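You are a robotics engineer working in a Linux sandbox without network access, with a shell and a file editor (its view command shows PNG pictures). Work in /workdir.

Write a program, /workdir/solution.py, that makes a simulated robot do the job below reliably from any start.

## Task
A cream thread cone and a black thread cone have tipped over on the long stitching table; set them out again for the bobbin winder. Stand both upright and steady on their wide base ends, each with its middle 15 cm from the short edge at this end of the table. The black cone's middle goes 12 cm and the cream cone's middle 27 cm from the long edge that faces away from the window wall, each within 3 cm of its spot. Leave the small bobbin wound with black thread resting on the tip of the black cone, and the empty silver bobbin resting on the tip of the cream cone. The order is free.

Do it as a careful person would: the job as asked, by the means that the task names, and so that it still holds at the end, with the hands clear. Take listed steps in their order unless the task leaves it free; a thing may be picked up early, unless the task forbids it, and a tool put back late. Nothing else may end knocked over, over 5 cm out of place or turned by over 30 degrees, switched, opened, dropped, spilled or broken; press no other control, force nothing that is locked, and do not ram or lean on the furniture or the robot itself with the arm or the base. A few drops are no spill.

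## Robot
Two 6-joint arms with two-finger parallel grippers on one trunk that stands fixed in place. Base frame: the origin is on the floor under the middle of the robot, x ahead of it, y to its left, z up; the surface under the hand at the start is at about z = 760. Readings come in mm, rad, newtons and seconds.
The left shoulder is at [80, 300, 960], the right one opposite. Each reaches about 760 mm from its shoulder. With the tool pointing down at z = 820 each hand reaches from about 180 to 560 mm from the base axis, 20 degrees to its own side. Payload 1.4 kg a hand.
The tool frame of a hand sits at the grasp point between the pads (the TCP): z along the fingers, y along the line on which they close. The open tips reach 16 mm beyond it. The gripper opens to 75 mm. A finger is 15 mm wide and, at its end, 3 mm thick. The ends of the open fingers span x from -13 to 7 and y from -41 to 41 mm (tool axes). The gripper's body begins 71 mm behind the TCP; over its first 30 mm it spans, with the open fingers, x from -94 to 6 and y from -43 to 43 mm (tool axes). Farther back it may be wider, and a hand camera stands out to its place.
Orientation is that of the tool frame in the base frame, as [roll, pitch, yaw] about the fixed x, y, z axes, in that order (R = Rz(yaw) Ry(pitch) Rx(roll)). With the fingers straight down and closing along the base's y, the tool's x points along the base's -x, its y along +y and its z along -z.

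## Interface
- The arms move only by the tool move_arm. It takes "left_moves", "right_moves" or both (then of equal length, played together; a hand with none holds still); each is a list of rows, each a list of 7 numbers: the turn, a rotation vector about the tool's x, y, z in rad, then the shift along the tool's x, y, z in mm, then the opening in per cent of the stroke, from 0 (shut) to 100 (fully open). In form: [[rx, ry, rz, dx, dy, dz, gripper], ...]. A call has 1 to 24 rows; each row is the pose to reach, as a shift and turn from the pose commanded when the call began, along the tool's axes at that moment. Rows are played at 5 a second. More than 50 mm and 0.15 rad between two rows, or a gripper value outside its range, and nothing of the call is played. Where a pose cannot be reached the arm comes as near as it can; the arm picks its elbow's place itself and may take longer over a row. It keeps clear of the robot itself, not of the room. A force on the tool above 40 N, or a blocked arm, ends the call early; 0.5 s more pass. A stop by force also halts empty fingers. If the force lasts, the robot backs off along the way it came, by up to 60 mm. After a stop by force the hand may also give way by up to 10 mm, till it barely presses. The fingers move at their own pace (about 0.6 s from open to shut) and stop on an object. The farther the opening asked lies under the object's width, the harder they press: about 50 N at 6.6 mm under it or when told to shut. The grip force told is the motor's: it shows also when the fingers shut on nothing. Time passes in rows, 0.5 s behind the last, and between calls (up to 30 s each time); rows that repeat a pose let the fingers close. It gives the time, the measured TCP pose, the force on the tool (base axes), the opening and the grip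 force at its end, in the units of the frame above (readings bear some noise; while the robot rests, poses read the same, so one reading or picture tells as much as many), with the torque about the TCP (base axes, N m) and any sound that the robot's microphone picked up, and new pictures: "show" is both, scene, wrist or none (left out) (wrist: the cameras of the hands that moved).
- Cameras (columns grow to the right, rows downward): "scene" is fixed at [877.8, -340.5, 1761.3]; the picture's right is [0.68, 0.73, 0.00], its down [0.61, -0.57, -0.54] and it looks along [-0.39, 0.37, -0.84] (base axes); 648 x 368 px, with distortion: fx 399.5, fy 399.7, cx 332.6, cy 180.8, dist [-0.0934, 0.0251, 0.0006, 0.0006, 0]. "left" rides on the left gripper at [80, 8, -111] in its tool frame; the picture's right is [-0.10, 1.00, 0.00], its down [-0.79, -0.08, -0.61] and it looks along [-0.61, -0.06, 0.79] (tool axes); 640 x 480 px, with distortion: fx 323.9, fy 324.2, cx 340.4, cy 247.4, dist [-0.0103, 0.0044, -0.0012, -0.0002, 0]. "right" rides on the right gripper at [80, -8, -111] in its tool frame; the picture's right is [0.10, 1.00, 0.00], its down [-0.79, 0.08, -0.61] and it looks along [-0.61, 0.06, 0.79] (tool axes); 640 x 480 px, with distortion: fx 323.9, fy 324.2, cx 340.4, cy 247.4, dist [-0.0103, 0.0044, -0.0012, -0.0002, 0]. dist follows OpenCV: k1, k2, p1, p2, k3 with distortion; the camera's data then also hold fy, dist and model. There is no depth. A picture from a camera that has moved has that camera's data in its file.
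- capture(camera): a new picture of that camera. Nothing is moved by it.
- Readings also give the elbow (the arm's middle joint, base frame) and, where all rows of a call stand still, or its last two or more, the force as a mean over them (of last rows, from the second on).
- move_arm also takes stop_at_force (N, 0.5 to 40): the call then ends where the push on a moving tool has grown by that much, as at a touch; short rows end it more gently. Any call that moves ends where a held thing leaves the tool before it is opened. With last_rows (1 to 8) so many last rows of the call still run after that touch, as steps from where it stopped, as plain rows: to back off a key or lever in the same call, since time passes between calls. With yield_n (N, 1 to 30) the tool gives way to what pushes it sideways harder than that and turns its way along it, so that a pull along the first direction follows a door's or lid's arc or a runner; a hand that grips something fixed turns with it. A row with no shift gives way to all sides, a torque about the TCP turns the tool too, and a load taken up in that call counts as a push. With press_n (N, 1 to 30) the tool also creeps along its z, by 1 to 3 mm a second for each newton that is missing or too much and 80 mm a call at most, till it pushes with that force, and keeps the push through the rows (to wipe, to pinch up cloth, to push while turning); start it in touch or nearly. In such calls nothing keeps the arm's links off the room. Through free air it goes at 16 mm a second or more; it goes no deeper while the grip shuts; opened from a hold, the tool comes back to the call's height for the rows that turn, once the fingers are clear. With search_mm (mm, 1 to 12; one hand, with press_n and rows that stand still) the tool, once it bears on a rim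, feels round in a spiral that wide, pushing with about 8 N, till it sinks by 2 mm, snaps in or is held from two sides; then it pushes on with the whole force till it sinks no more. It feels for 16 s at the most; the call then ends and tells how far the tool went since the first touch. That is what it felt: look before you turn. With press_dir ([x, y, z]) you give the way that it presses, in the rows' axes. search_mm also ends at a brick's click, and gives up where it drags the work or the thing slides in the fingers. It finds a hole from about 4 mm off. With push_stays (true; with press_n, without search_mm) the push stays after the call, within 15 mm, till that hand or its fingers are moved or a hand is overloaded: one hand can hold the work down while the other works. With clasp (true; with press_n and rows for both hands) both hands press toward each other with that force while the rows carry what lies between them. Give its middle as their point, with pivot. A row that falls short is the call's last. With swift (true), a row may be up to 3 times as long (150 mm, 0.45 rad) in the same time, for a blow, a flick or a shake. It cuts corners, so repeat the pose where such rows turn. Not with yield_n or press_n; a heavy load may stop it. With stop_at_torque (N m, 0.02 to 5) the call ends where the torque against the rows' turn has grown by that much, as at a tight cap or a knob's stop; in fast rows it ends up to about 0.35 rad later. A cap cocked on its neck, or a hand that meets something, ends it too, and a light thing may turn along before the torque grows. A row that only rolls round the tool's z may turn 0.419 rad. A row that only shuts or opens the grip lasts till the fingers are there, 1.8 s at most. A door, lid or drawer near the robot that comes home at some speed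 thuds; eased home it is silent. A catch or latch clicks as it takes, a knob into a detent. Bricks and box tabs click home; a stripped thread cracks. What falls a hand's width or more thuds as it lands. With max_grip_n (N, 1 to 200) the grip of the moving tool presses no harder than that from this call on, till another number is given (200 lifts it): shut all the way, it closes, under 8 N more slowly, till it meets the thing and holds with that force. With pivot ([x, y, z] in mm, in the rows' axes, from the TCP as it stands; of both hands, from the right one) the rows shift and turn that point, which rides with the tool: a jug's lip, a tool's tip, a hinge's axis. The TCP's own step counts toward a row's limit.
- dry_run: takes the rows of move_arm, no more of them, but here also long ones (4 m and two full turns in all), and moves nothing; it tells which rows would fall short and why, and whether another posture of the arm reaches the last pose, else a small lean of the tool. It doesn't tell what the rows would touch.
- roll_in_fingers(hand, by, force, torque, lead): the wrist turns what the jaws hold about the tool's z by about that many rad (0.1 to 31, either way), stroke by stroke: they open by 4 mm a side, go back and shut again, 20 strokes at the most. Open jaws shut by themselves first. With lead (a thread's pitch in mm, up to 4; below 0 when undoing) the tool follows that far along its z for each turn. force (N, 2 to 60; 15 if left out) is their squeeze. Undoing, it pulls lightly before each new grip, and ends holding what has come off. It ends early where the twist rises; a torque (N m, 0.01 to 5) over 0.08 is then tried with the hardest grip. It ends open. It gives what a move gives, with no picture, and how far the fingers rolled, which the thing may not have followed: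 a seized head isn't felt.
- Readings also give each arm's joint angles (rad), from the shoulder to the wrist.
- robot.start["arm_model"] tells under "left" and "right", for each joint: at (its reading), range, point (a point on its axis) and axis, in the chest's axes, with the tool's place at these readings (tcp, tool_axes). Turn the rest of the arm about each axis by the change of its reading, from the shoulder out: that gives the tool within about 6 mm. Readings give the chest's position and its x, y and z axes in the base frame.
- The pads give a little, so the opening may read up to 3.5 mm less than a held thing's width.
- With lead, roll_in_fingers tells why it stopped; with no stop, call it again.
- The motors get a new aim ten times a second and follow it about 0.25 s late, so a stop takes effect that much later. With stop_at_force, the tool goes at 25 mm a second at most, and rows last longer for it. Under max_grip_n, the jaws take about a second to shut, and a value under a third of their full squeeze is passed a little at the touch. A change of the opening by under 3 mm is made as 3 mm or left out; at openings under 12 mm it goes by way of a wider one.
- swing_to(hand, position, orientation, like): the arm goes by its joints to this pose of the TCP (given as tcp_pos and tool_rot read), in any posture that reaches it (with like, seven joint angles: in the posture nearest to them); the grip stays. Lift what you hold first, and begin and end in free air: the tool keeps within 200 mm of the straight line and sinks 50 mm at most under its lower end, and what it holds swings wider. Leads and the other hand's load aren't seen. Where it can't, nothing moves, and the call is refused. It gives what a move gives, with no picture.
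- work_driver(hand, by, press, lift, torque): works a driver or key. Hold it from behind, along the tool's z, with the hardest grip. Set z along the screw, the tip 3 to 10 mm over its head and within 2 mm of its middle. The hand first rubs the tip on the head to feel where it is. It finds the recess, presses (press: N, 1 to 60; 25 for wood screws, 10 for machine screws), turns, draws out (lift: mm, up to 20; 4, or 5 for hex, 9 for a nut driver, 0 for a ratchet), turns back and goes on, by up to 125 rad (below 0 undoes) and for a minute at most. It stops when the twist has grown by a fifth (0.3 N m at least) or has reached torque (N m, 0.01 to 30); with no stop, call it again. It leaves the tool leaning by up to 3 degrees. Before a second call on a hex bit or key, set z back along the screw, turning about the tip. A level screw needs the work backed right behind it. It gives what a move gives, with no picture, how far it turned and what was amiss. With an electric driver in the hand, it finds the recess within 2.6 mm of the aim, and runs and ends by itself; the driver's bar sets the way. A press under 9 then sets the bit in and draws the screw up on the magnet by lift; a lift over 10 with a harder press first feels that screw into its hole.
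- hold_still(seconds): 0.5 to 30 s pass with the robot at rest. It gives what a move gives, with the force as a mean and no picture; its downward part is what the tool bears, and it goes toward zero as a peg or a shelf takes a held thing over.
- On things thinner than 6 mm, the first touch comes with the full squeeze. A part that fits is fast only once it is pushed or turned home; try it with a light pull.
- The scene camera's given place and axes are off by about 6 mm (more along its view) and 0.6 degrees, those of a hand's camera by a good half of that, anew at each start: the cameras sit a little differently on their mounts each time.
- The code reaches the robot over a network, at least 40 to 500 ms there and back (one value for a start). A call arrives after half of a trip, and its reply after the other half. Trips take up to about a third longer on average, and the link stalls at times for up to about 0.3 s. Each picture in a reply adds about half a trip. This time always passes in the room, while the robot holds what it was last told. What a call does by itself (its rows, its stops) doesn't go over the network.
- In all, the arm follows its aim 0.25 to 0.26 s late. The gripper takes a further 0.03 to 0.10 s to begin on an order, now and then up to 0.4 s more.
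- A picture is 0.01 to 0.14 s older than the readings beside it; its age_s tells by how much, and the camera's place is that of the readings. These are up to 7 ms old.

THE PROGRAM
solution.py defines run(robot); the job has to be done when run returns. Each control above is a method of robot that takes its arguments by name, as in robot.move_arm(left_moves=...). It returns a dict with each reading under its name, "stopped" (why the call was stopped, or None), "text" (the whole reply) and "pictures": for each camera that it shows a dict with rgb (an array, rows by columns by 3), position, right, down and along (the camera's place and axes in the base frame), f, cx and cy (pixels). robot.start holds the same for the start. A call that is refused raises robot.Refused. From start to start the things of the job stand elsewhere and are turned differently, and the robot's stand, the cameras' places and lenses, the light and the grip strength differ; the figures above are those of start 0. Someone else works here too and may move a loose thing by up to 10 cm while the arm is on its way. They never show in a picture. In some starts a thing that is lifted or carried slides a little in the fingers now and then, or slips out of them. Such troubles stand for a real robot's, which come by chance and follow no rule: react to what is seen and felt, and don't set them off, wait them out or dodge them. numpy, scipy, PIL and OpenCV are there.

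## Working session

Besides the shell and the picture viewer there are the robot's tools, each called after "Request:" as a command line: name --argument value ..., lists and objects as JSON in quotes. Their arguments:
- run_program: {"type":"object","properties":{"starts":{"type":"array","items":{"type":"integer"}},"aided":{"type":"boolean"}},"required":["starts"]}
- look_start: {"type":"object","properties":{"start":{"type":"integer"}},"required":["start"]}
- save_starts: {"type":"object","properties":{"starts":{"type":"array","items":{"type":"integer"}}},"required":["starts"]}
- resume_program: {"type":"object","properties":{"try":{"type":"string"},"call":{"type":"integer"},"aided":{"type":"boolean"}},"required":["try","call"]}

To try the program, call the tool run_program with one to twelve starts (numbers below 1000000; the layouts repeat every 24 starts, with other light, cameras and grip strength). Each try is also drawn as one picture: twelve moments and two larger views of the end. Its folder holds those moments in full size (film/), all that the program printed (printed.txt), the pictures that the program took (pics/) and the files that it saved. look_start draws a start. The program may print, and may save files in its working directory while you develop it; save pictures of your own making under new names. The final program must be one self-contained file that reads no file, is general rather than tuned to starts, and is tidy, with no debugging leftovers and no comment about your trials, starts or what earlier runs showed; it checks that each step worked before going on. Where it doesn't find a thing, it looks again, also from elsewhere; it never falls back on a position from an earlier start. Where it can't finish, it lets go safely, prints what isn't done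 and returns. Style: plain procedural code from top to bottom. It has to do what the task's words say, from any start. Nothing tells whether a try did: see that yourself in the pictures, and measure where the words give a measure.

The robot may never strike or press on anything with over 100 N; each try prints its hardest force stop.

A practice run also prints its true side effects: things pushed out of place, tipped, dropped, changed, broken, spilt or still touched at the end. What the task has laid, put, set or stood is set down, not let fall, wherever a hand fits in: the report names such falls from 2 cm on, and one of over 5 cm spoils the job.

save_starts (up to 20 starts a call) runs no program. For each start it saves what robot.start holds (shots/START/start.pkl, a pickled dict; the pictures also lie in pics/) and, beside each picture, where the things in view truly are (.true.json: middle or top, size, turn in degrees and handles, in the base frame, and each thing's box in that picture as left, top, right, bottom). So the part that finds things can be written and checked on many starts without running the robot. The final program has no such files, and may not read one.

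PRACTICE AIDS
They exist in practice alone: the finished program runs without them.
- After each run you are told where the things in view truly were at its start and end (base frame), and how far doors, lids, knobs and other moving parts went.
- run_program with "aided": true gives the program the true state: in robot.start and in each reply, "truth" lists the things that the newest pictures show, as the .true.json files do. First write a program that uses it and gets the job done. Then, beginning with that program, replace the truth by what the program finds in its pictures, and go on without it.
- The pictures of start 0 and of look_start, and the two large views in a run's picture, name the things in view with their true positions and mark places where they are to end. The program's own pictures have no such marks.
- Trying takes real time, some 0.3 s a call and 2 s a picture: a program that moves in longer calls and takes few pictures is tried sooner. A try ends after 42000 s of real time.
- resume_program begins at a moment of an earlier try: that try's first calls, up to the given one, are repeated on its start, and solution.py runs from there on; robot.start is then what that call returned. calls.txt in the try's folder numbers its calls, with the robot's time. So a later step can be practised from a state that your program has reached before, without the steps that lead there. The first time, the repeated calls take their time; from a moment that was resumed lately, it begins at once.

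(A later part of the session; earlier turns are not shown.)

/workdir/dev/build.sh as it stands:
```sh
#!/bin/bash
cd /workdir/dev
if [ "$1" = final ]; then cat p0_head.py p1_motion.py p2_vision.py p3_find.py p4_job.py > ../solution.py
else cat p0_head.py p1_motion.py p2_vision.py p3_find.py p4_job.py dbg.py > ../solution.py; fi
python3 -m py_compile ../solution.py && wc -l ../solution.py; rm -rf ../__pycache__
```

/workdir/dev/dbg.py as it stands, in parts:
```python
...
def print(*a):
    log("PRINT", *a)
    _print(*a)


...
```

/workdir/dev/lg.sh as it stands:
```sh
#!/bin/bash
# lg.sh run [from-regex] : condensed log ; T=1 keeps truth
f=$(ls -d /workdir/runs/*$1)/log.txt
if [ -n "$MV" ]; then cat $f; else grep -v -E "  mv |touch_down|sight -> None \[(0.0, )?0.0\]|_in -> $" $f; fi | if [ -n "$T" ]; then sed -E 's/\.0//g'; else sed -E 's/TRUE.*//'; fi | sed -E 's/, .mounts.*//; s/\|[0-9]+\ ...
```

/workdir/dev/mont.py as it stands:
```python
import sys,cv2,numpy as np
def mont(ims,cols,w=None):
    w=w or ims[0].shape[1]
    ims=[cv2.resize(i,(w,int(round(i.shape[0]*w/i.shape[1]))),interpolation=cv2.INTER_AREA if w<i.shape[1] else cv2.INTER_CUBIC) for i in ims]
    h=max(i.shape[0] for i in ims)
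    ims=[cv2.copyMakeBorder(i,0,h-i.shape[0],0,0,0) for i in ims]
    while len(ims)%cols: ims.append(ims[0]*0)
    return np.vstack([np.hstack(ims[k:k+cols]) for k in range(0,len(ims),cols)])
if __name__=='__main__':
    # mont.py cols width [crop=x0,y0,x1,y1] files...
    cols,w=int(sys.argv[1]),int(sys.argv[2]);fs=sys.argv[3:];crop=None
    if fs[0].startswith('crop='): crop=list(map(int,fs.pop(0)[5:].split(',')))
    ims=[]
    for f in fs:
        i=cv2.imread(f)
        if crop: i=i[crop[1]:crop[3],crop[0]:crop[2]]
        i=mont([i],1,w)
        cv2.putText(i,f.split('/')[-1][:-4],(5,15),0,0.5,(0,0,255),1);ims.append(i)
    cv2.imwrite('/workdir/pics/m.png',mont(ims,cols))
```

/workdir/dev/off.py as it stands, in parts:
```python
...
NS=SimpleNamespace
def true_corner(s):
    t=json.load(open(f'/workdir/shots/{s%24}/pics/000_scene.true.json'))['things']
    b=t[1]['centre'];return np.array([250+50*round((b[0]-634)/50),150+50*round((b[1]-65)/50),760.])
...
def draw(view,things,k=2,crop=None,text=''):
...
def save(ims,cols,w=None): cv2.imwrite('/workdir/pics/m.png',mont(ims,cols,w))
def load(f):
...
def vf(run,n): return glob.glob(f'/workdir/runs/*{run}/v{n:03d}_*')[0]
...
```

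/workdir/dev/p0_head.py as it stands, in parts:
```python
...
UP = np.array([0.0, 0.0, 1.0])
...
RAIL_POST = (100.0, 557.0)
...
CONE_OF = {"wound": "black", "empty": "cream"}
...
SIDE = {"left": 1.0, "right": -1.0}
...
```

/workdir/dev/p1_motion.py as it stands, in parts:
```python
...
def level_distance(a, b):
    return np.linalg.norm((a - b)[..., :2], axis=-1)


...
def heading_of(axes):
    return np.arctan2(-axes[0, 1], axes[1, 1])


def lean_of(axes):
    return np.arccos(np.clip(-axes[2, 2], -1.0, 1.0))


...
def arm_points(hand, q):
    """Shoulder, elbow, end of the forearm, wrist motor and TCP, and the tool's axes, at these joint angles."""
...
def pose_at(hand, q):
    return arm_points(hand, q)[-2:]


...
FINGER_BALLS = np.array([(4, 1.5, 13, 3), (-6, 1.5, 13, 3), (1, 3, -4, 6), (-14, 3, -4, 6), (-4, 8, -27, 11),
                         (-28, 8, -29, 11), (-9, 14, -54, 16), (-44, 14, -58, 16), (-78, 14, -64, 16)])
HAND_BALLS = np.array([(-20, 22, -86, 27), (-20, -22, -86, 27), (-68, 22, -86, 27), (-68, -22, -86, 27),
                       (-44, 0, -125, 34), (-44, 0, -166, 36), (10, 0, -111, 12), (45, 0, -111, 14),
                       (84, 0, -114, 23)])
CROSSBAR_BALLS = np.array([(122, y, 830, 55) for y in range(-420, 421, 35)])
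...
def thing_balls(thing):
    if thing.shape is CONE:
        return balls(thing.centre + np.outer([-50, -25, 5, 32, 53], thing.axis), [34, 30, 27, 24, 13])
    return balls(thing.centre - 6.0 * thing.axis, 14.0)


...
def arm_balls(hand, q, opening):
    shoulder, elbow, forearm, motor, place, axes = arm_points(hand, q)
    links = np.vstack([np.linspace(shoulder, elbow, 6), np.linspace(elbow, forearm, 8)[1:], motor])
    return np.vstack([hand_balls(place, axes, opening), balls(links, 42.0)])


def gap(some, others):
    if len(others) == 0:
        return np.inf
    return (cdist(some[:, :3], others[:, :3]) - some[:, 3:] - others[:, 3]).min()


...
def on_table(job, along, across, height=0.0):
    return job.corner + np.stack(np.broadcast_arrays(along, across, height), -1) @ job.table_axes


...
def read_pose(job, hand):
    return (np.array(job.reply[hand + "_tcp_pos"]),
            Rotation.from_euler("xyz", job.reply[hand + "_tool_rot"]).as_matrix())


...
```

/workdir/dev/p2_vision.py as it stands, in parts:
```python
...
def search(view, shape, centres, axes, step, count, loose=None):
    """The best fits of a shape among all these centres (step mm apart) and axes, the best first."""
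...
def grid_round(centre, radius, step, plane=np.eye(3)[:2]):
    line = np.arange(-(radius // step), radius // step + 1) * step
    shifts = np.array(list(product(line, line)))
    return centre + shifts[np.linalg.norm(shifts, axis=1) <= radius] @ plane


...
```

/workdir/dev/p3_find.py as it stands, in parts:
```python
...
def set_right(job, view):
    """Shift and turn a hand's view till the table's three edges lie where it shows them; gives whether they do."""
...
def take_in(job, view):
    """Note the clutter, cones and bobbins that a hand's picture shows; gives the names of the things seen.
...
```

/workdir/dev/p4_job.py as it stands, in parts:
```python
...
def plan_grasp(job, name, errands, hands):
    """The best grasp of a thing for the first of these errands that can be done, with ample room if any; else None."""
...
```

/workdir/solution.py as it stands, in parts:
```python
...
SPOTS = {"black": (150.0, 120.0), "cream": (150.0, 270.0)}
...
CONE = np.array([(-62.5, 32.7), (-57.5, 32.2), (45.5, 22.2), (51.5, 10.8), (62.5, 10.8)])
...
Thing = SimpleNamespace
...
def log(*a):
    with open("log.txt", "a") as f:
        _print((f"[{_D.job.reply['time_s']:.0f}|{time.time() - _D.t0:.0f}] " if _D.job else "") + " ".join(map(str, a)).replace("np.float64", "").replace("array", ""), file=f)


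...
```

```bash
cd /workdir/dev; MV=1 T=1 W=250 ./lg.sh 034_start429 2>/dev/null | grep -B14 -A22 "PRINT" | head -70
```

```text
[300] sight -> (0.54 [406.3  75.7 832.6] ax [ -8   3 100]) moved [ 2.1 -2.3  0.6]
[300] bobbin_on_tip -> (0.64 [403.8  78.4 898.8] ax [ -7   4 100]) off [ 3.3  0.4 -1.9]
[300] attend_to === empty
[300] pick_up === empty ['tip', 'aside']
[300] plan_grasp -> empty ['tip', 'aside'] right cost -0.85 [ 371.7 -279.6  798.6] head -36 lean 32 op 48 room 9
[308]       mv right 18 at [ 256.7 -214.3  926.6] defl [-1.4  2.3  1.4] F [0.8, -2.8, -0.6] q2 2.45 op 74.9 0.1 
[308]   LOOK 43 right look_closely [6] TRUE thread [397, -84, 822] 0; thread [401, 79, 822] 0; empty  [366, -282, 766] 0; bobbin [403, 79, 890] 0; thread [685, -240, 822] 0
[308] sight -> None [0]
[308] sight -> (0.40 [378.2 -88.6 836.8] ax [ -3   6 100]) moved [-22.7 -11.3  -3.7]
[308] cones_in -> 
[308] bobbins_in -> (0.51 [ 367.7 -284.4  780.9] ax [ -4   3 100])
[308] take_in -> (['cream', 'empty'], 'clutter', 4
[308] plan_grasp -> empty ['tip', 'aside'] right cost -0.93 [ 363.5 -281.4  790.7] head -36 lean 33 op 48 room 8
[318]       mv right 11 at [ 357.5 -260.3  894.7] defl [ 0.   0.2 -0.1] F [-0.4, 0.9, 0] q2 2.45 op 48.1 0.1 ('EXTRA', {'stops so far': '1, the hardest at 40 N'})
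[318] PRINT Setback: the right arm stopped: stopped in row 10 (right hand): the force on the tool passed its limit at 40 N (the readings are from after the stop); the commanded pose is now the measured one.
[318] recover === 
[320]       mv right 1 at [ 357.1 -260.3  929.7] defl [-2.1 -0.5 -4.8] F [-0.8, -0.7, -2.4] q2 2.35 op 48.1 0.1 ('EXTRA', {'stops so far': '1, the hardest at 40 N'})
[320] attend_to === empty
[320] pick_up === empty ['tip', 'aside']
[320] plan_grasp -> empty ['tip', 'aside'] right cost -0.80 [ 363.5 -281.4  790.7] head -36 lean 33 op 48 room 8
[323]       mv right 6 at [ 308.  -225.1  923.4] defl [-2.1 -0.1 -1.6] F [-2.2, -2.2, -2.3] q2 2.19 op 74.9 0 ('EXTRA', {'stops so far': '1, the hardest at 40 N'})
[323]   LOOK 44 right look_closely [7] TRUE thread [397, -84, 822] 0; thread [401, 79, 822] 0; empty  [366, -282, 766] 0; bobbin [403, 79, 890] 0; thread [685, -240, 822] 0
[323] sight -> None [0]
[323] sight -> None [(0.15), (0.15), (0.1)]
[323] cones_in -> (0.58 [ 688.6 -229.6  824.7] ax [ -1   6 100])None
[323] bobbins_in -> 
[323] take_in -> ([], 'clutter', 9
[323] sight -> (0.45 [ 361.  -280.7  783.8] ax [ -1   3 100]) moved [-6.7  3.7  2.9]
[323] plan_grasp -> empty ['tip', 'aside'] right cost -18 [ 356.8 -278.2  793.7] head -28 lean 32 op 48 room 10
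[335]       mv right 12 at [ 351.5 -273.7  838.9] defl [2.4 1.1 4.2] F [-0.3, 0.6, 1.1] q2 2.45 op 47.8 0.1 ('EXTRA', {'stops so far': '1, the hardest at 40 N'})
[335]   LOOK 45 right hover_over [4] TRUE thread [397, -84, 822] 0; thread [401, 79, 822] 0; empty  [366, -282, 766] 0; bobbin [403, 79, 890] 0; thread [685, -240, 822] 0; thread [765, -240, 822] 0
[335] sight -> (0.70 [ 357.9 -284.1  773.7] ax [  0   5 100]) moved [ -3.1  -3.4 -10.1]
[338]       mv right 1 at [ 355.3 -275.6  804.8] defl [8.9 5.3 6.4] F [-0.4, 3.9, 3] q2 2.52 op 47.8 0 ('EXTRA', {'stops so far': '1, the hardest at 40 N'})
[339]       mv right 1 at [ 355.2 -275.8  804.9] defl [10.3  8.2  4.2] F [2.1, 2.8, 1.2] q2 2.52 op 47.6 0.1 ('EXTRA', {'stops so far': '1, the hardest at 40 N'})
[340]       mv right 1 at [ 355.3 -275.8  804.8] defl [10.3  9.5  4.1] F [2.6, 3.3, 1.7] q2 2.52 op 47.6 0.1 ('EXTRA', {'stops so far': '1, the hardest at 40 N'})
[341]       mv right 1 at [ 355.3 -275.9  805.1] defl [7.7 9.  2.9] F [0.4, 3, -3.6] q2 2.52 op 47.6 0 ('EXTRA', {'stops so far': '1, the hardest at 40 N'})
[342]       mv right 1 at [ 355.2 -275.9  804.9] defl [9.1 9.2 3.6] F [0.9, 3.8, 0.3] q2 2.52 op 47.6 0 ('EXTRA', {'stops so far': '1, the hardest at 40 N'})
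```

```bash
cd /workdir/dev; export OMP_NUM_THREADS=1 OPENBLAS_NUM_THREADS=1; grep -n "30[89]\.\|31[0-9]\." ../runs/034_start429/calls.txt | cut -c1-300 | head; cat > t122.py <<'E'
from off import *
import off
job,v,T=load(vf('034_start429',43))
take_in(job,v)
g=plan_grasp(job,'empty',['tip','aside'],SIDE);hand='right'
print(job.corner,on_table(job,*RAIL_POST),{k:t.centre for k,t in job.things.items()})
true_rail=job.rail+np.r_[true_corner(429)-job.corner,0]
for q in g.path:
    body=arm_balls(hand,q,48.);n=2*len(FINGER_BALLS)+len(HAND_BALLS)
    p,R=pose_at(hand,q)
    sh,el,fa,mo,_,_=arm_points(hand,q)
    print(p,np.degrees([heading_of(R),lean_of(R)]),q*100,'grip-rail %.0f link-rail %.0f true %.0f %.0f | cross %.0f own %.0f things %.0f'%(gap(body[:n],job.rail),gap(body[n:],job.rail),gap(body[:n],true_rail),gap(body[n:],true_rail),gap(body,CROSSBAR_BALLS),gap(body[:n],body[n:n+6]),gap(body,np.vstack([thing_balls(t) for k,t in job.things.items()]))),el,fa)
E
python3 t122.py
```

```text
177:177 308.1 s capture
178:178 308.6 s capture
179:179 316.4 s move_arm
180:180 317.5 s swing_to
181:181 319.7 s move_arm
[226.  199.5 760. ] [ 322.2 -358.2  760. ] {'empty': array([ 367.7, -284.4,  780.9]), 'black': array([406.3,  75.7, 832.6]), 'cream': array([378.2, -88.6, 836.8])}
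[ 258.1 -216.6  925.2] [-30.5  45.5] [ 80.5 -42.  245.5  86.8  76.5 124.5] grip-rail 88 link-rail 163 true 103 179 | cross 38 own 87 things 129 [  -0.7 -363.1 1201.1] [ 169.7 -185.8 1145.1]
[ 274.3 -218.7  912.2] [-32.   42.8] [ 70.6 -34.6 245.1  76.5  70.6 116.3] grip-rail 74 link-rail 148 true 87 163 | cross 36 own 100 things 118 [   7.  -345.1 1208.3] [ 190.8 -188.5 1135.3]
[ 291.8 -223.5  899.4] [-33.2  40.5] [ 60.6 -27.5 244.7  66.2  64.6 108. ] grip-rail 59 link-rail 130 true 70 144 | cross 38 own 110 things 105 [  17.5 -329.4 1214.1] [ 211.5 -195.  1125. ]
[ 312.6 -230.1  896.5] [-34.1  39.5] [ 50.6 -24.7 244.3  56.   58.7  99.8] grip-rail 44 link-rail 111 true 51 125 | cross 41 own 119 things 100 [  21.  -321.6 1216. ] [ 225.5 -208.2 1121.3]
[ 329.3 -237.2  897.4] [-34.7  39.7] [ 43.2 -23.5 244.   48.3  54.3  93.6] grip-rail 32 link-rail 97 true 36 109 | cross 41 own 126 things 101 [  22.4 -317.3 1216.8] [ 233.9 -219.9 1119.8]
[ 346.  -246.6  898.2] [-35.   40.2] [ 35.7 -21.8 243.7  40.5  49.9  87.4] grip-rail 21 link-rail 82 true 21 90 | cross 41 own 132 things 97 [  25.3 -312.9 1217.8] [ 242.2 -232.1 1117.6]
[ 362.3 -258.4  898.9] [-35.2  41.1] [ 28.2 -19.7 243.4  32.8  45.4  81.3] grip-rail 13 link-rail 67 true 6 71 | cross 41 own 139 things 92 [  29.6 -308.8 1218.9] [ 250.2 -244.9 1114.5]
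[ 378.1 -272.7  899.4] [-35.3  42.3] [ 20.8 -17.3 243.1  25.1  41.   75.1] grip-rail 9 link-rail 52 true -6 51 | cross 41 own 145 things 92 [  35.2 -305.2 1220.1] [ 257.7 -258.4 1110.9]
[ 372.8 -273.8  877.3] [-35.7  38.9] [ 20.8  -9.8 243.1  25.1  41.   75.1] grip-rail 11 link-rail 48 true -5 52 | cross 41 own 145 things 71 [  54.4 -301.2 1222.7] [ 268.3 -256.2 1096.8]
[ 365.9 -275.2  855.6] [-35.9  35.6] [ 20.8  -2.2 243.1  25.1  41.   75.1] grip-rail 11 link-rail 46 true -4 54 | cross 41 own 145 things 52 [  73.8 -297.1 1223.9] [ 277.8 -254.1 1081.9]
[ 357.4 -277.   834.5] [-36.   32.6] [ 20.8   5.3 243.1  25.1  41.   75.1] grip-rail 10 link-rail 45 true -5 54 | cross 41 own 145 things 37 [  93.3 -293.  1223.6] [ 286.2 -252.4 1066.3]
```

View /workdir/runs/034_start429/film.png

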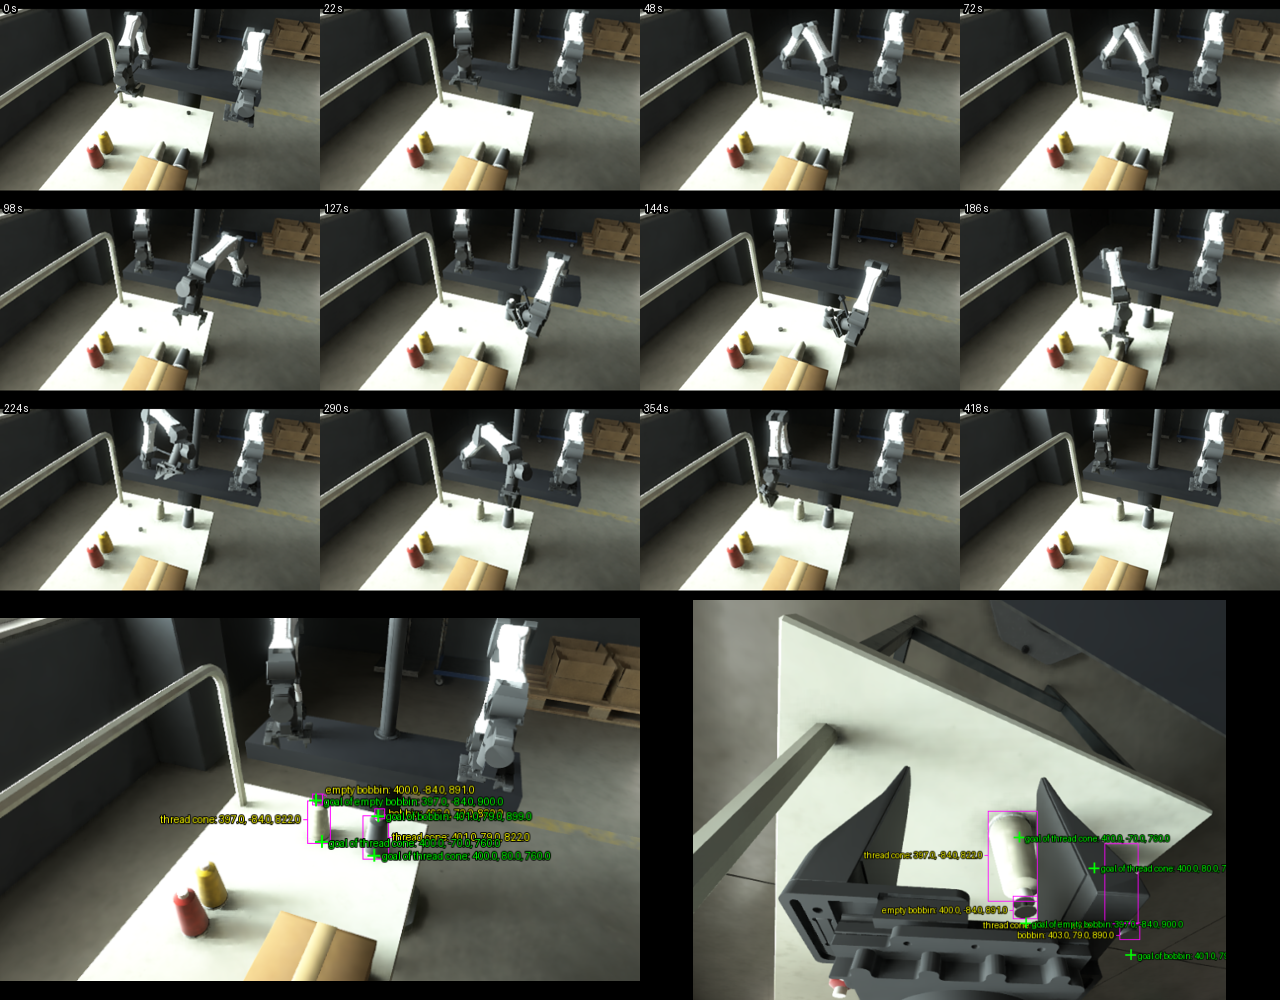

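```bash
cd /workdir/dev; export OMP_NUM_THREADS=1 OPENBLAS_NUM_THREADS=1; cat > t123.py <<'E'
from off import *
rows=[]
for d in sorted(glob.glob('/workdir/runs/03[1234]_*')):
    s=int(d.split('start')[1]);E=[]
    for f in sorted(glob.glob(d+'/v*_overviews*'))[:6]:
        job,v,T=load(f);p0=v.position.copy()
        if not set_right(job,v): continue
        post=on_table(job,*RAIL_POST);true=true_corner(s)+[100,-557,0]
        E.append((p0-v.position)[:2]);err=(true-post)[:2]
    if not E: continue
    E=np.array(E)
    # hand error near post: reach_round views of right hand
    H=[]
    for f in sorted(glob.glob(d+'/v*_right_reach_round*')):
        job,v,T=load(f)
        for n in CONE_OF:
            if n in job.things and level_distance(job.things[n].centre,read_pose(job,'right')[0])<25 and level_distance(job.things[n].centre,post)<130:
                c=[np.array(t['centre'],float) for t in T if 'bobbin' in t['name']]
                if c: H.append((job.things[n].centre-min(c,key=lambda c:level_distance(c,job.things[n].centre)))[:2])
    print(d[14:],'scene err',err,'first',E[0],'mean',E.mean(0),'sd',E.std(0),len(E),'hand',np.mean(H,0) if H else '')
    rows.append(np.r_[err,E[0],E.mean(0)])
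R=np.array(rows);print('rms scene',np.sqrt((R[:,:2]**2).mean(0)),'first resid',np.sqrt(((R[:,:2]-R[:,2:4])**2).mean(0)),'mean resid',(R[:,:2]-R[:,4:]).mean(0),(R[:,:2]-R[:,4:]).std(0))
E
python3 t123.py
```

```text
031_start321 scene err [ 5.8 -1.6] first [-12.3  15.5] mean [-12.3   9.9] sd [2.  9.9] 6 hand 
031_start408 scene err [ 1.9 -2.6] first [ 26.1 -10.5] mean [ 22.4 -14. ] sd [3.9 3.6] 6 hand 
032_start317 scene err [ 6.7 15. ] first [15.4 -2.9] mean [17.1  1.4] sd [1.9 6.4] 5 hand 
032_start401 scene err [-7.5 -7.6] first [-5.1 23.5] mean [-5.4 12.4] sd [3.1 9. ] 6 hand 
032_start403 scene err [  0.2 -10.7] first [-7.9 16.6] mean [-8.5  0.3] sd [ 4.3 11.7] 6 hand 
032_start404 scene err [7.3 9.1] first [ 2.1 -7.3] mean [13.2 -2. ] sd [5.1 3.8] 6 hand [-5.6 -0.6]
032_start405 scene err [-2.1  4.2] first [ 1.  -6.9] mean [ 0.1 -6.7] sd [1.5 8.4] 6 hand 
032_start406 scene err [9.4 6.7] first [  4.7 -17.5] mean [  8.3 -11.3] sd [3.9 7.7] 6 hand [-9.3 -0.3]
032_start407 scene err [-16.2 -12.7] first [19.1 23. ] mean [ 7.7 14.7] sd [18.8  8.3] 6 hand 
032_start410 scene err [ -8.2 -14.1] first [-12.8   8.1] mean [-10.3  11.7] sd [ 4.9 12.6] 6 hand 
032_start412 scene err [  6.5 -12.6] first [ 7.7 13. ] mean [-5.5  1.3] sd [6.5 8.7] 6 hand 
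032_start415 scene err [ 0.4 -1.5] first [-4.5  2.7] mean [-0.3 -1.1] sd [3.1 5.6] 6 hand 
033_start394 scene err [-3.   9.1] first [-1.1 23.9] mean [ 0.2 22.8] sd [0.9 8.1] 6 hand 
033_start405 scene err [ 0.1 -2.9] first [ 0.3 -5.9] mean [-1.1 -9. ] sd [1.1 1.7] 6 hand [-3.1  4.6]
033_start407 scene err [0.9 2.9] first [-9.8 17.1] mean [-7.1 11.9] sd [2.7 4.3] 5 hand 
033_start410 scene err [ -2.9 -14. ] first [-13.5   3. ] mean [-13.    2.5] sd [1.  3.3] 6 hand [ 0.5 -3.6]
033_start412 scene err [21.8  0.9] first [10.  9.] mean [10.7  9.7] sd [1.4 3.1] 6 hand 
033_start418 scene err [7.  9.4] first [-2.5 19.7] mean [-1.  15.5] sd [1.3 4.6] 6 hand 
033_start429 scene err [27.8  1.2] first [26.4 -9. ] mean [ 27.1 -10.7] sd [0.9 2.1] 5 hand 
033_start431 scene err [ 8.5 -4.2] first [-3.8 10. ] mean [-3.1  6.1] sd [0.7 3.9] 2 hand 
034_start405 scene err [ 0.1 -2.9] first [-0.7 -6. ] mean [-0.  -6.9] sd [0.5 2. ] 4 hand [-2.6  3. ]
034_start410 scene err [ -2.9 -13.7] first [-13.6   0.2] mean [-13.5   2.7] sd [1.  1.5] 5 hand [ 1.9 -3.6]
034_start412 scene err [21.8  0.9] first [12.9  9.9] mean [11.5  9.1] sd [1.3 1.5] 4 hand 
034_start418 scene err [7.  9.4] first [-2.4 16.3] mean [-1.  13.8] sd [1.3 3.8] 4 hand 
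034_start429 scene err [27.8  1.2] first [26.9 -8.1] mean [27.6 -8. ] sd [2.1 3.8] 4 hand [-7.7 -1.9]
034_start431 scene err [ 8.5 -4.2] first [-4.9  6.6] mean [-2.9  4.5] sd [1.4 1.5] 3 hand 
rms scene [11.5  8.3] first resid [11.6 17. ] mean resid [ 2.5 -4.5] [ 9.7 12.5]
```

```bash
cd /workdir/dev; export OMP_NUM_THREADS=1 OPENBLAS_NUM_THREADS=1; cat > t124.py <<'E'
from off import *
R=float(sys.argv[1]);H=float(sys.argv[2])
POST=np.array([(-H,R),(H,R)])
ims=[];E=[]
for f in sorted(glob.glob('/workdir/runs/0[23]*/v*_right_look_closely*')+glob.glob('/workdir/runs/03*/v*_right_hunt*')):
    d=pickle.load(open(f,'rb'))
    if 'corner' not in d['job'] or d['job']['corner'] is None: continue
    s=int(f.split('start')[1].split('/')[0])
    job=NS(**d['job']);post=on_table(job,*RAIL_POST,H)
    if level_distance(d['view']['hand'],post)>230: continue
    job,v,T=load(f)
    true=true_corner(s)+[100,-557,H]
    t=time.time();found=search(v,POST,grid_round(post,35.,2.5),[UP],2.5,2)
    b=found[0] if found else None
    print(f[14:31],'dist %.0f'%level_distance(v.hand,post),'scene err',(post-true)[:2],b and ('%.2f'%b.score,b.centre-true),'%.1f'%(time.time()-t),flush=True)
    ims.append(draw(v,found[:1],1,None,f[14:31]))
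    if b and b.score>.3:E.append(b.centre-true)
print(len(E),np.mean(E,0),np.std(E,0))
save(ims[-16:],4,400)
E
python3 t124.py 12.5 30
```

```text
024_start168/v042 dist 139 scene err [-2.7 -3. ] ('0.19', array([ 21.7, -11.2,  -1.2])) 0.2
024_start168/v043 dist 125 scene err [-2.7 -3. ] ('0.23', array([-7.4,  1.8, 18. ])) 0.2
024_start176/v040 dist 126 scene err [ 4.2 -5.8] ('0.17', array([ 10.7, -33.5,   1.8])) 0.1
024_start180/v039 dist 165 scene err [ 5.2 -5.4] None 0.0
024_start180/v050 dist 127 scene err [ 5.2 -5.4] ('0.38', array([-8.1,  9.6, 13.8])) 0.3
024_start185/v050 dist 180 scene err [  2.2 -12.8] None 0.0
024_start192/v041 dist 172 scene err [-0.3 -5.3] ('0.34', array([-2.6, -7.4,  6. ])) 0.2
024_start194/v029 dist 168 scene err [-1.3 -7.3] None 0.0
024_start194/v044 dist 115 scene err [-1.3 -7.3] ('0.33', array([41.2, -7.8, -4.2])) 0.2
024_start202/v040 dist 138 scene err [-0.4  2.7] None 0.0
024_start214/v036 dist 118 scene err [ 0.8 -7.7] ('0.16', array([  9.1, -17.2,   0.8])) 0.1
025_start216/v054 dist 182 scene err [ -7.1 -11.3] None 0.0
025_start216/v057 dist 187 scene err [ -7.1 -11.3] ('0.13', array([19. , 10.5, -3.3])) 0.1
025_start217/v041 dist 146 scene err [-4.7  4.4] ('0.28', array([ 0.4,  9.1, 11. ])) 0.2
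025_start219/v024 dist 183 scene err [-7.3 -1.9] None 0.0
025_start220/v041 dist 154 scene err [ 2.4 11.7] ('0.27', array([34.3, 14.7,  0.6])) 0.2
025_start221/v039 dist 142 scene err [-3.3 -1.1] None 0.0
025_start221/v057 dist 202 scene err [-3.3 -1.1] None 0.0
025_start223/v050 dist 200 scene err [-2.2 -2.3] None 0.0
025_start224/v039 dist 125 scene err [-1.4 -0.3] ('0.17', array([ 10.2, -14.8,   0.6])) 0.1
025_start225/v033 dist 199 scene err [-9.4  2.6] None 0.0
025_start225/v051 dist 171 scene err [-9.4  2.6] None 0.0
025_start227/v013 dist 208 scene err [ 3.7 -2.1] None 0.0
025_start227/v041 dist 165 scene err [-0.5  0. ] None 0.0
025_start228/v038 dist 162 scene err [-2.5  1.6] None 0.0
025_start228/v050 dist 160 scene err [-2.5  1.6] ('0.33', array([ 31.4, -14.7, -11.4])) 0.3
026_start231/v024 dist 200 scene err [  3.6 -11.2] None 0.0
026_start235/v030 dist 162 scene err [-1.9 18.6] ('0.38', array([ 5.6, 22.4,  1.6])) 0.2
026_start235/v046 dist 210 scene err [ 0.1 19.7] None 0.0
026_start235/v058 dist 147 scene err [ 0.1 19.7] None 0.0
026_start236/v037 dist 103 scene err [-5.8 -3.1] ('0.31', array([20.6,  1.1, -5.9])) 0.2
026_start237/v029 dist 209 scene err [-3.  -7.6] None 0.0
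026_start237/v043 dist 127 scene err [-3.  -7.6] ('0.55', array([ 3.1,  4.3, 11.6])) 0.2
026_start238/v036 dist 126 scene err [-9.1 -7.8] ('0.16', array([ 12.5, -17.6,   1.4])) 0.1
026_start240/v041 dist 160 scene err [-3.3 -5.2] ('0.32', array([13.3, -3.6, -0.8])) 0.2
026_start241/v030 dist 148 scene err [-2.7  3.3] ('0.27', array([0.1, 8.9, 9. ])) 0.2
026_start242/v029 dist 157 scene err [-0.8 -5.5] None 0.0
026_start242/v045 dist 113 scene err [-0.8 -5.5] ('0.32', array([ 37. , -11. ,  -8.2])) 0.2
026_start248/v047 dist 124 scene err [-0.5 -1.2] ('0.39', array([-6. ,  8.9,  4. ])) 0.2
026_start248/v066 dist 188 scene err [ 0.4 -5.1] None 0.0
026_start261/v044 dist 133 scene err [-5.2 -3.9] ('0.43', array([ 3. , 10.1, 17.2])) 0.2
026_start264/v040 dist 151 scene err [-2.2  2.5] ('0.17', array([ -8.8, -30.3,  -1.7])) 0.1
031_start408/v048 dist 150 scene err [-1.9  2.6] ('0.27', array([-11.3, -48.3, -15.3])) 0.2
032_start317/v031 dist 201 scene err [-3.5 -3.3] None 0.0
032_start317/v050 dist 223 scene err [-3.5 -3.3] None 0.0
032_start401/v036 dist 142 scene err [ 7.7 -1.4] ('0.19', array([37.2, -5.1,  0.8])) 0.1
032_start403/v037 dist 215 scene err [ 0.6 12.7] None 0.0
032_start403/v048 dist 147 scene err [ 0.6 12.7] None 0.0
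032_start403/v050 dist 152 scene err [ 0.6 12.7] None 0.0
032_start403/v051 dist 222 scene err [ 0.6 12.7] ('0.42', array([ 1.5, 31. , -0.9])) 0.2
032_start404/v028 dist 154 scene err [-10.9  -5.1] ('0.46', array([ 8. , -5.6, -5.5])) 0.2
032_start405/v041 dist 170 scene err [-4.2  7.8] None 0.0
032_start405/v051 dist 155 scene err [-4.2  7.8] ('0.46', array([ 8.4,  8.1, 14.7])) 0.2
032_start406/v043 dist 111 scene err [-3.2  1.2] ('0.16', array([  3.3, -17.6,   0.4])) 0.1
032_start410/v052 dist 127 scene err [ 1.  19.3] ('0.36', array([ 1.1,  9.5, 23.3])) 0.2
032_start415/v031 dist 182 scene err [5.5 1.2] None 0.0
032_start415/v042 dist 192 scene err [5.5 1.2] None 0.0
033_start405/v039 dist 203 scene err [-0.1  2.9] None 0.0
033_start405/v050 dist 127 scene err [-0.1  2.9] ('0.43', array([ 1.4, 10.4, 17. ])) 0.2
033_start410/v037 dist 216 scene err [ 2.9 14. ] None 0.0
033_start410/v060 dist 126 scene err [ 2.9 14. ] ('0.33', array([ 49.1, -16.6, -11.4])) 0.2
033_start410/v061 dist 100 scene err [ 2.9 14. ] ('0.29', array([42.4,  1.9, -7.2])) 0.2
033_start429/v051 dist 158 scene err [-27.8  -1.2] ('0.29', array([7.4, 9.2, 2. ])) 0.2
034_start405/v032 dist 190 scene err [-0.1  2.9] None 0.0
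034_start405/v045 dist 132 scene err [-0.1  2.9] ('0.43', array([ 3.9,  2.2, 13.2])) 0.2
034_start410/v055 dist 126 scene err [ 2.9 13.7] ('0.33', array([ 49.3, -17. ,  -7.4])) 0.2
034_start410/v056 dist 133 scene err [ 2.9 13.7] ('0.41', array([ 16.7, -13.4,   6.1])) 0.2
034_start429/v043 dist 158 scene err [-27.8  -1.2] ('0.22', array([-11.8,  20.8,   7.1])) 0.2
034_start429/v044 dist 134 scene err [-27.8  -1.2] ('0.37', array([4. , 6.2, 8.1])) 0.2
21 [13.4  1.3  3.9] [17.3 12.5 10.1]
```

View /workdir/pics/m.png

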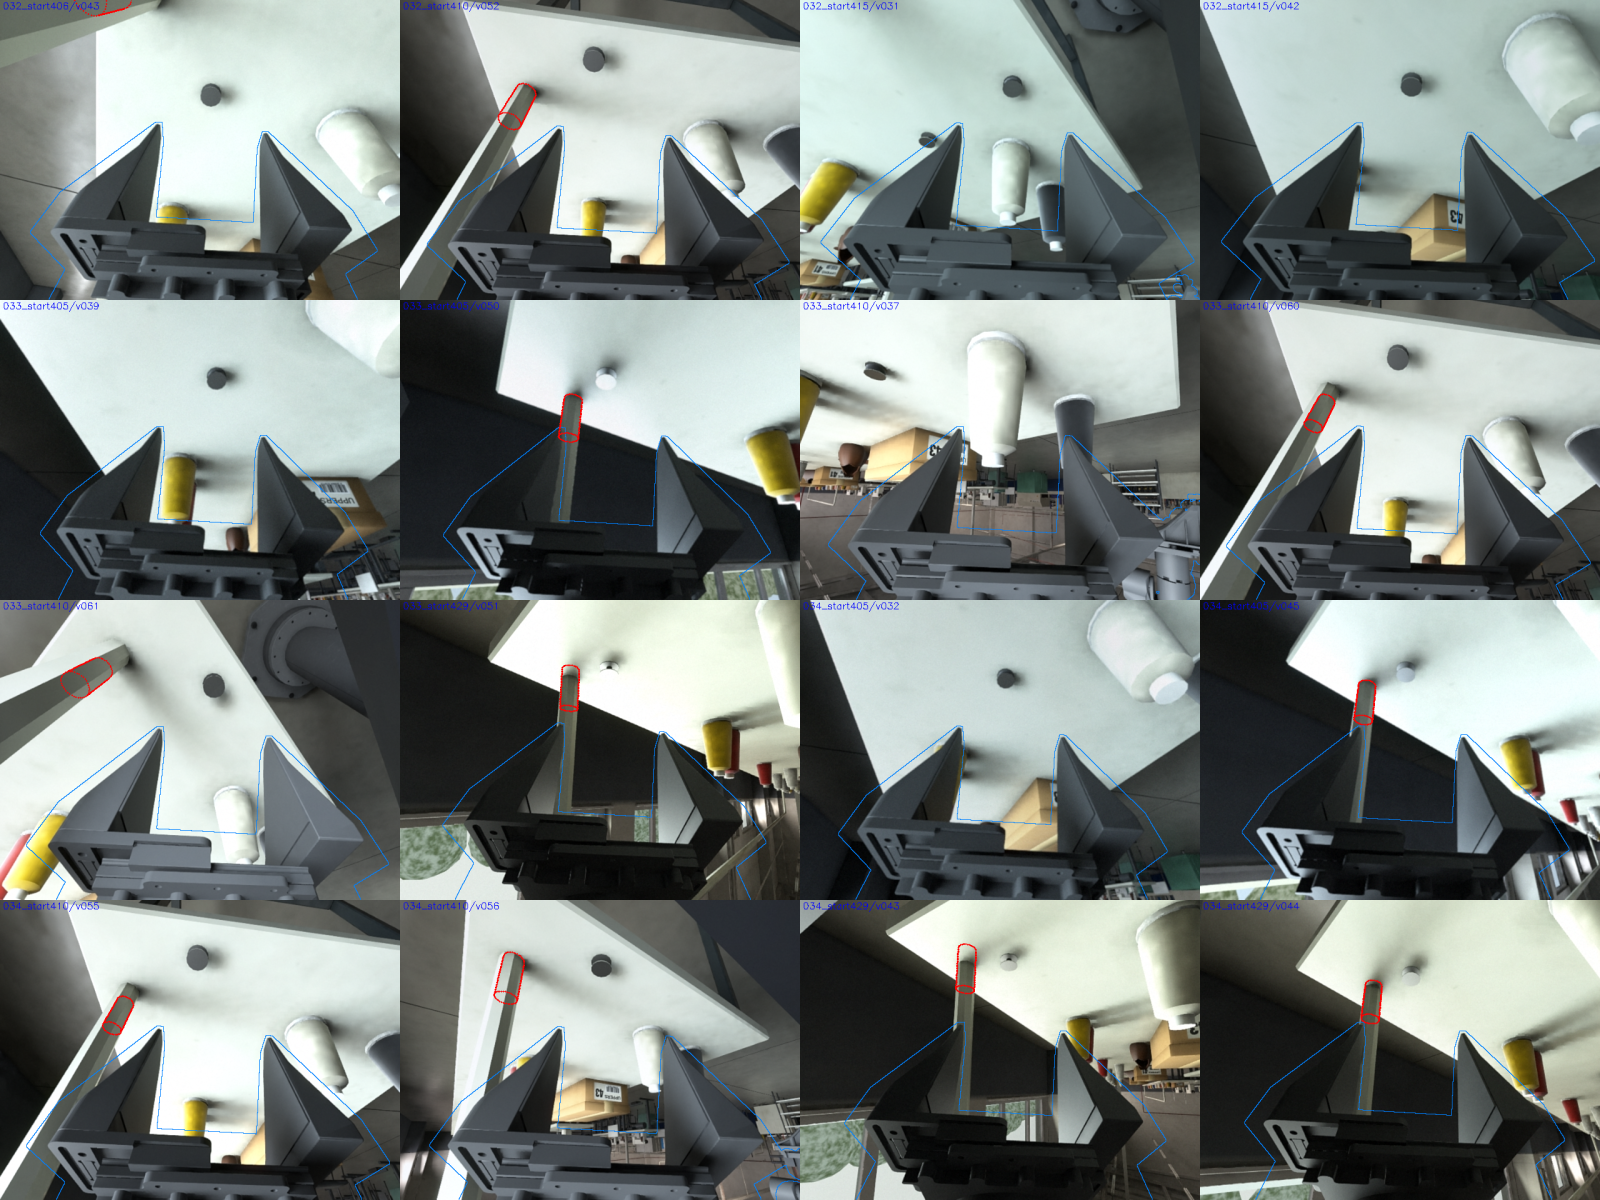

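```bash
cd /workdir/dev; cat > hook1.py <<'E'


_set_bobbin, _review = set_bobbin, review
_H = SimpleNamespace(a=0, b=0)


def set_bobbin(job, name):
    if not _H.a:
        _H.a = 1
        log("HOOK falsify notes")
        for n, d in (("black", [65., 35., 0]), ("cream", [60., -45., 0])):
            t = job.things[n]
            job.things[n] = Thing(shape=CONE, centre=t.centre + d, axis=t.axis)
    return _set_bobbin(job, name)


def review(job):
    if not _H.b:
        _H.b = 1
        log("HOOK move goals")
        SPOTS.update(black=(190., 100.), cream=(120., 310.))
    return _review(job)
E
./build.sh; cat hook1.py >> ../solution.py
```

```text
1807 ../solution.py
```

Request:
run_program --starts '[431,418,412,394]' --aided true

```text
start 431: the program ran to its end; ended at 753 s after 525 calls; force stops 0; side effects: empty bobbin tipped; empty bobbin was dropped, not set down; picture: runs/035_start431/film.png
truly, at the start (base frame, mm): thread cone middle [583.0, 0.0, 787.0], turned -90.0 degrees; thread cone middle [584.0, 115.0, 787.0], turned -90.0 degrees; empty bobbin middle [502.0, -23.0, 766.0], turned 174.0 degrees; bobbin middle [268.0, 154.0, 765.0], turned 30.0 degrees; thread cone middle [757.0, -240.0, 822.0], turned 29.0 degrees
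truly, at the end (base frame, mm): thread cone middle [326.0, -116.0, 822.0], turned -14.0 degrees; thread cone middle [390.0, 102.0, 822.0], turned 16.0 degrees; empty bobbin middle [329.0, -116.0, 891.0], turned -3.0 degrees; bobbin middle [389.0, 103.0, 890.0], turned -3.0 degrees
Setback: a cone that stood on its spot has been moved.
Setback: the cream cone is not where it was.
Setback: the black cone stands 54 mm off its spot.
Setback: the cream cone stands 51 mm off its spot.
Setback: the right arm stopped: stopped in row 10 (right hand): the held thing left the tool; the commanded pose is now the measured one.
Setback: the empty bobbin does not rest on the tip.

start 418: the program ran to its end; ended at 682 s after 421 calls; force stops 0; side effects: none; picture: runs/035_start418/film.png
truly, at the start (base frame, mm): thread cone middle [683.0, 0.0, 787.0], turned -90.0 degrees; thread cone middle [684.0, 115.0, 787.0], turned -90.0 degrees; empty bobbin middle [623.0, -82.0, 766.0], turned -25.0 degrees; bobbin middle [514.0, 167.0, 765.0], turned 100.0 degrees
truly, at the end (base frame, mm): thread cone middle [414.0, -112.0, 822.0], turned -171.0 degrees; thread cone middle [483.0, 101.0, 822.0], turned 19.0 degrees; empty bobbin middle [412.0, -114.0, 891.0], turned -29.0 degrees; bobbin middle [486.0, 101.0, 890.0], turned 151.0 degrees
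Setback: nothing was there to bear on.
Setback: a cone that stood on its spot has been moved.
Setback: the wound bobbin is not where it was.
Setback: the empty bobbin is not where it was.
Setback: the cream cone is not where it was.
Setback: the black cone stands 45 mm off its spot.
Setback: the cream cone stands 54 mm off its spot.

start 412: the program ran to its end; ended at 559 s after 397 calls; force stops 0; side effects: none; picture: runs/035_start412/film.png
truly, at the start (base frame, mm): thread cone middle [633.0, -50.0, 787.0], turned -90.0 degrees; thread cone middle [634.0, 65.0, 787.0], turned -90.0 degrees; empty bobbin middle [629.0, -115.0, 766.0], turned -167.0 degrees; bobbin middle [607.0, 28.0, 765.0], turned -9.0 degrees
truly, at the end (base frame, mm): thread cone middle [366.0, -156.0, 822.0], turned -102.0 degrees; thread cone middle [435.0, 54.0, 822.0], turned -12.0 degrees; empty bobbin middle [363.0, -155.0, 891.0], turned -137.0 degrees; bobbin middle [433.0, 55.0, 890.0], turned 74.0 degrees
Setback: the cream cone is not where it was.
Setback: the black cone is not where it was.
Setback: the black cone stands 58 mm off its spot.
Setback: the cream cone stands 47 mm off its spot.

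start 394: the program ran to its end; ended at 684 s after 437 calls; force stops 0; side effects: none; picture: runs/035_start394/film.png
truly, at the start (base frame, mm): thread cone middle [683.0, 0.0, 787.0], turned -90.0 degrees; thread cone middle [684.0, 115.0, 787.0], turned -90.0 degrees; empty bobbin middle [623.0, -82.0, 766.0], turned -25.0 degrees; bobbin middle [514.0, 167.0, 765.0], turned 100.0 degrees
truly, at the end (base frame, mm): thread cone middle [418.0, -117.0, 822.0], turned -142.0 degrees; thread cone middle [481.0, 91.0, 822.0], turned 4.0 degrees; empty bobbin middle [422.0, -111.0, 891.0], turned -78.0 degrees; bobbin middle [479.0, 90.0, 890.0], turned 140.0 degrees
Setback: nothing was there to bear on.
Setback: a cone that stood on its spot has been moved.
Setback: the cream cone is not where it was.
Setback: the black cone stands 49 mm off its spot.
Setback: the black cone stands 18 mm off its spot.
Setback: the cream cone stands 61 mm off its spot.
```

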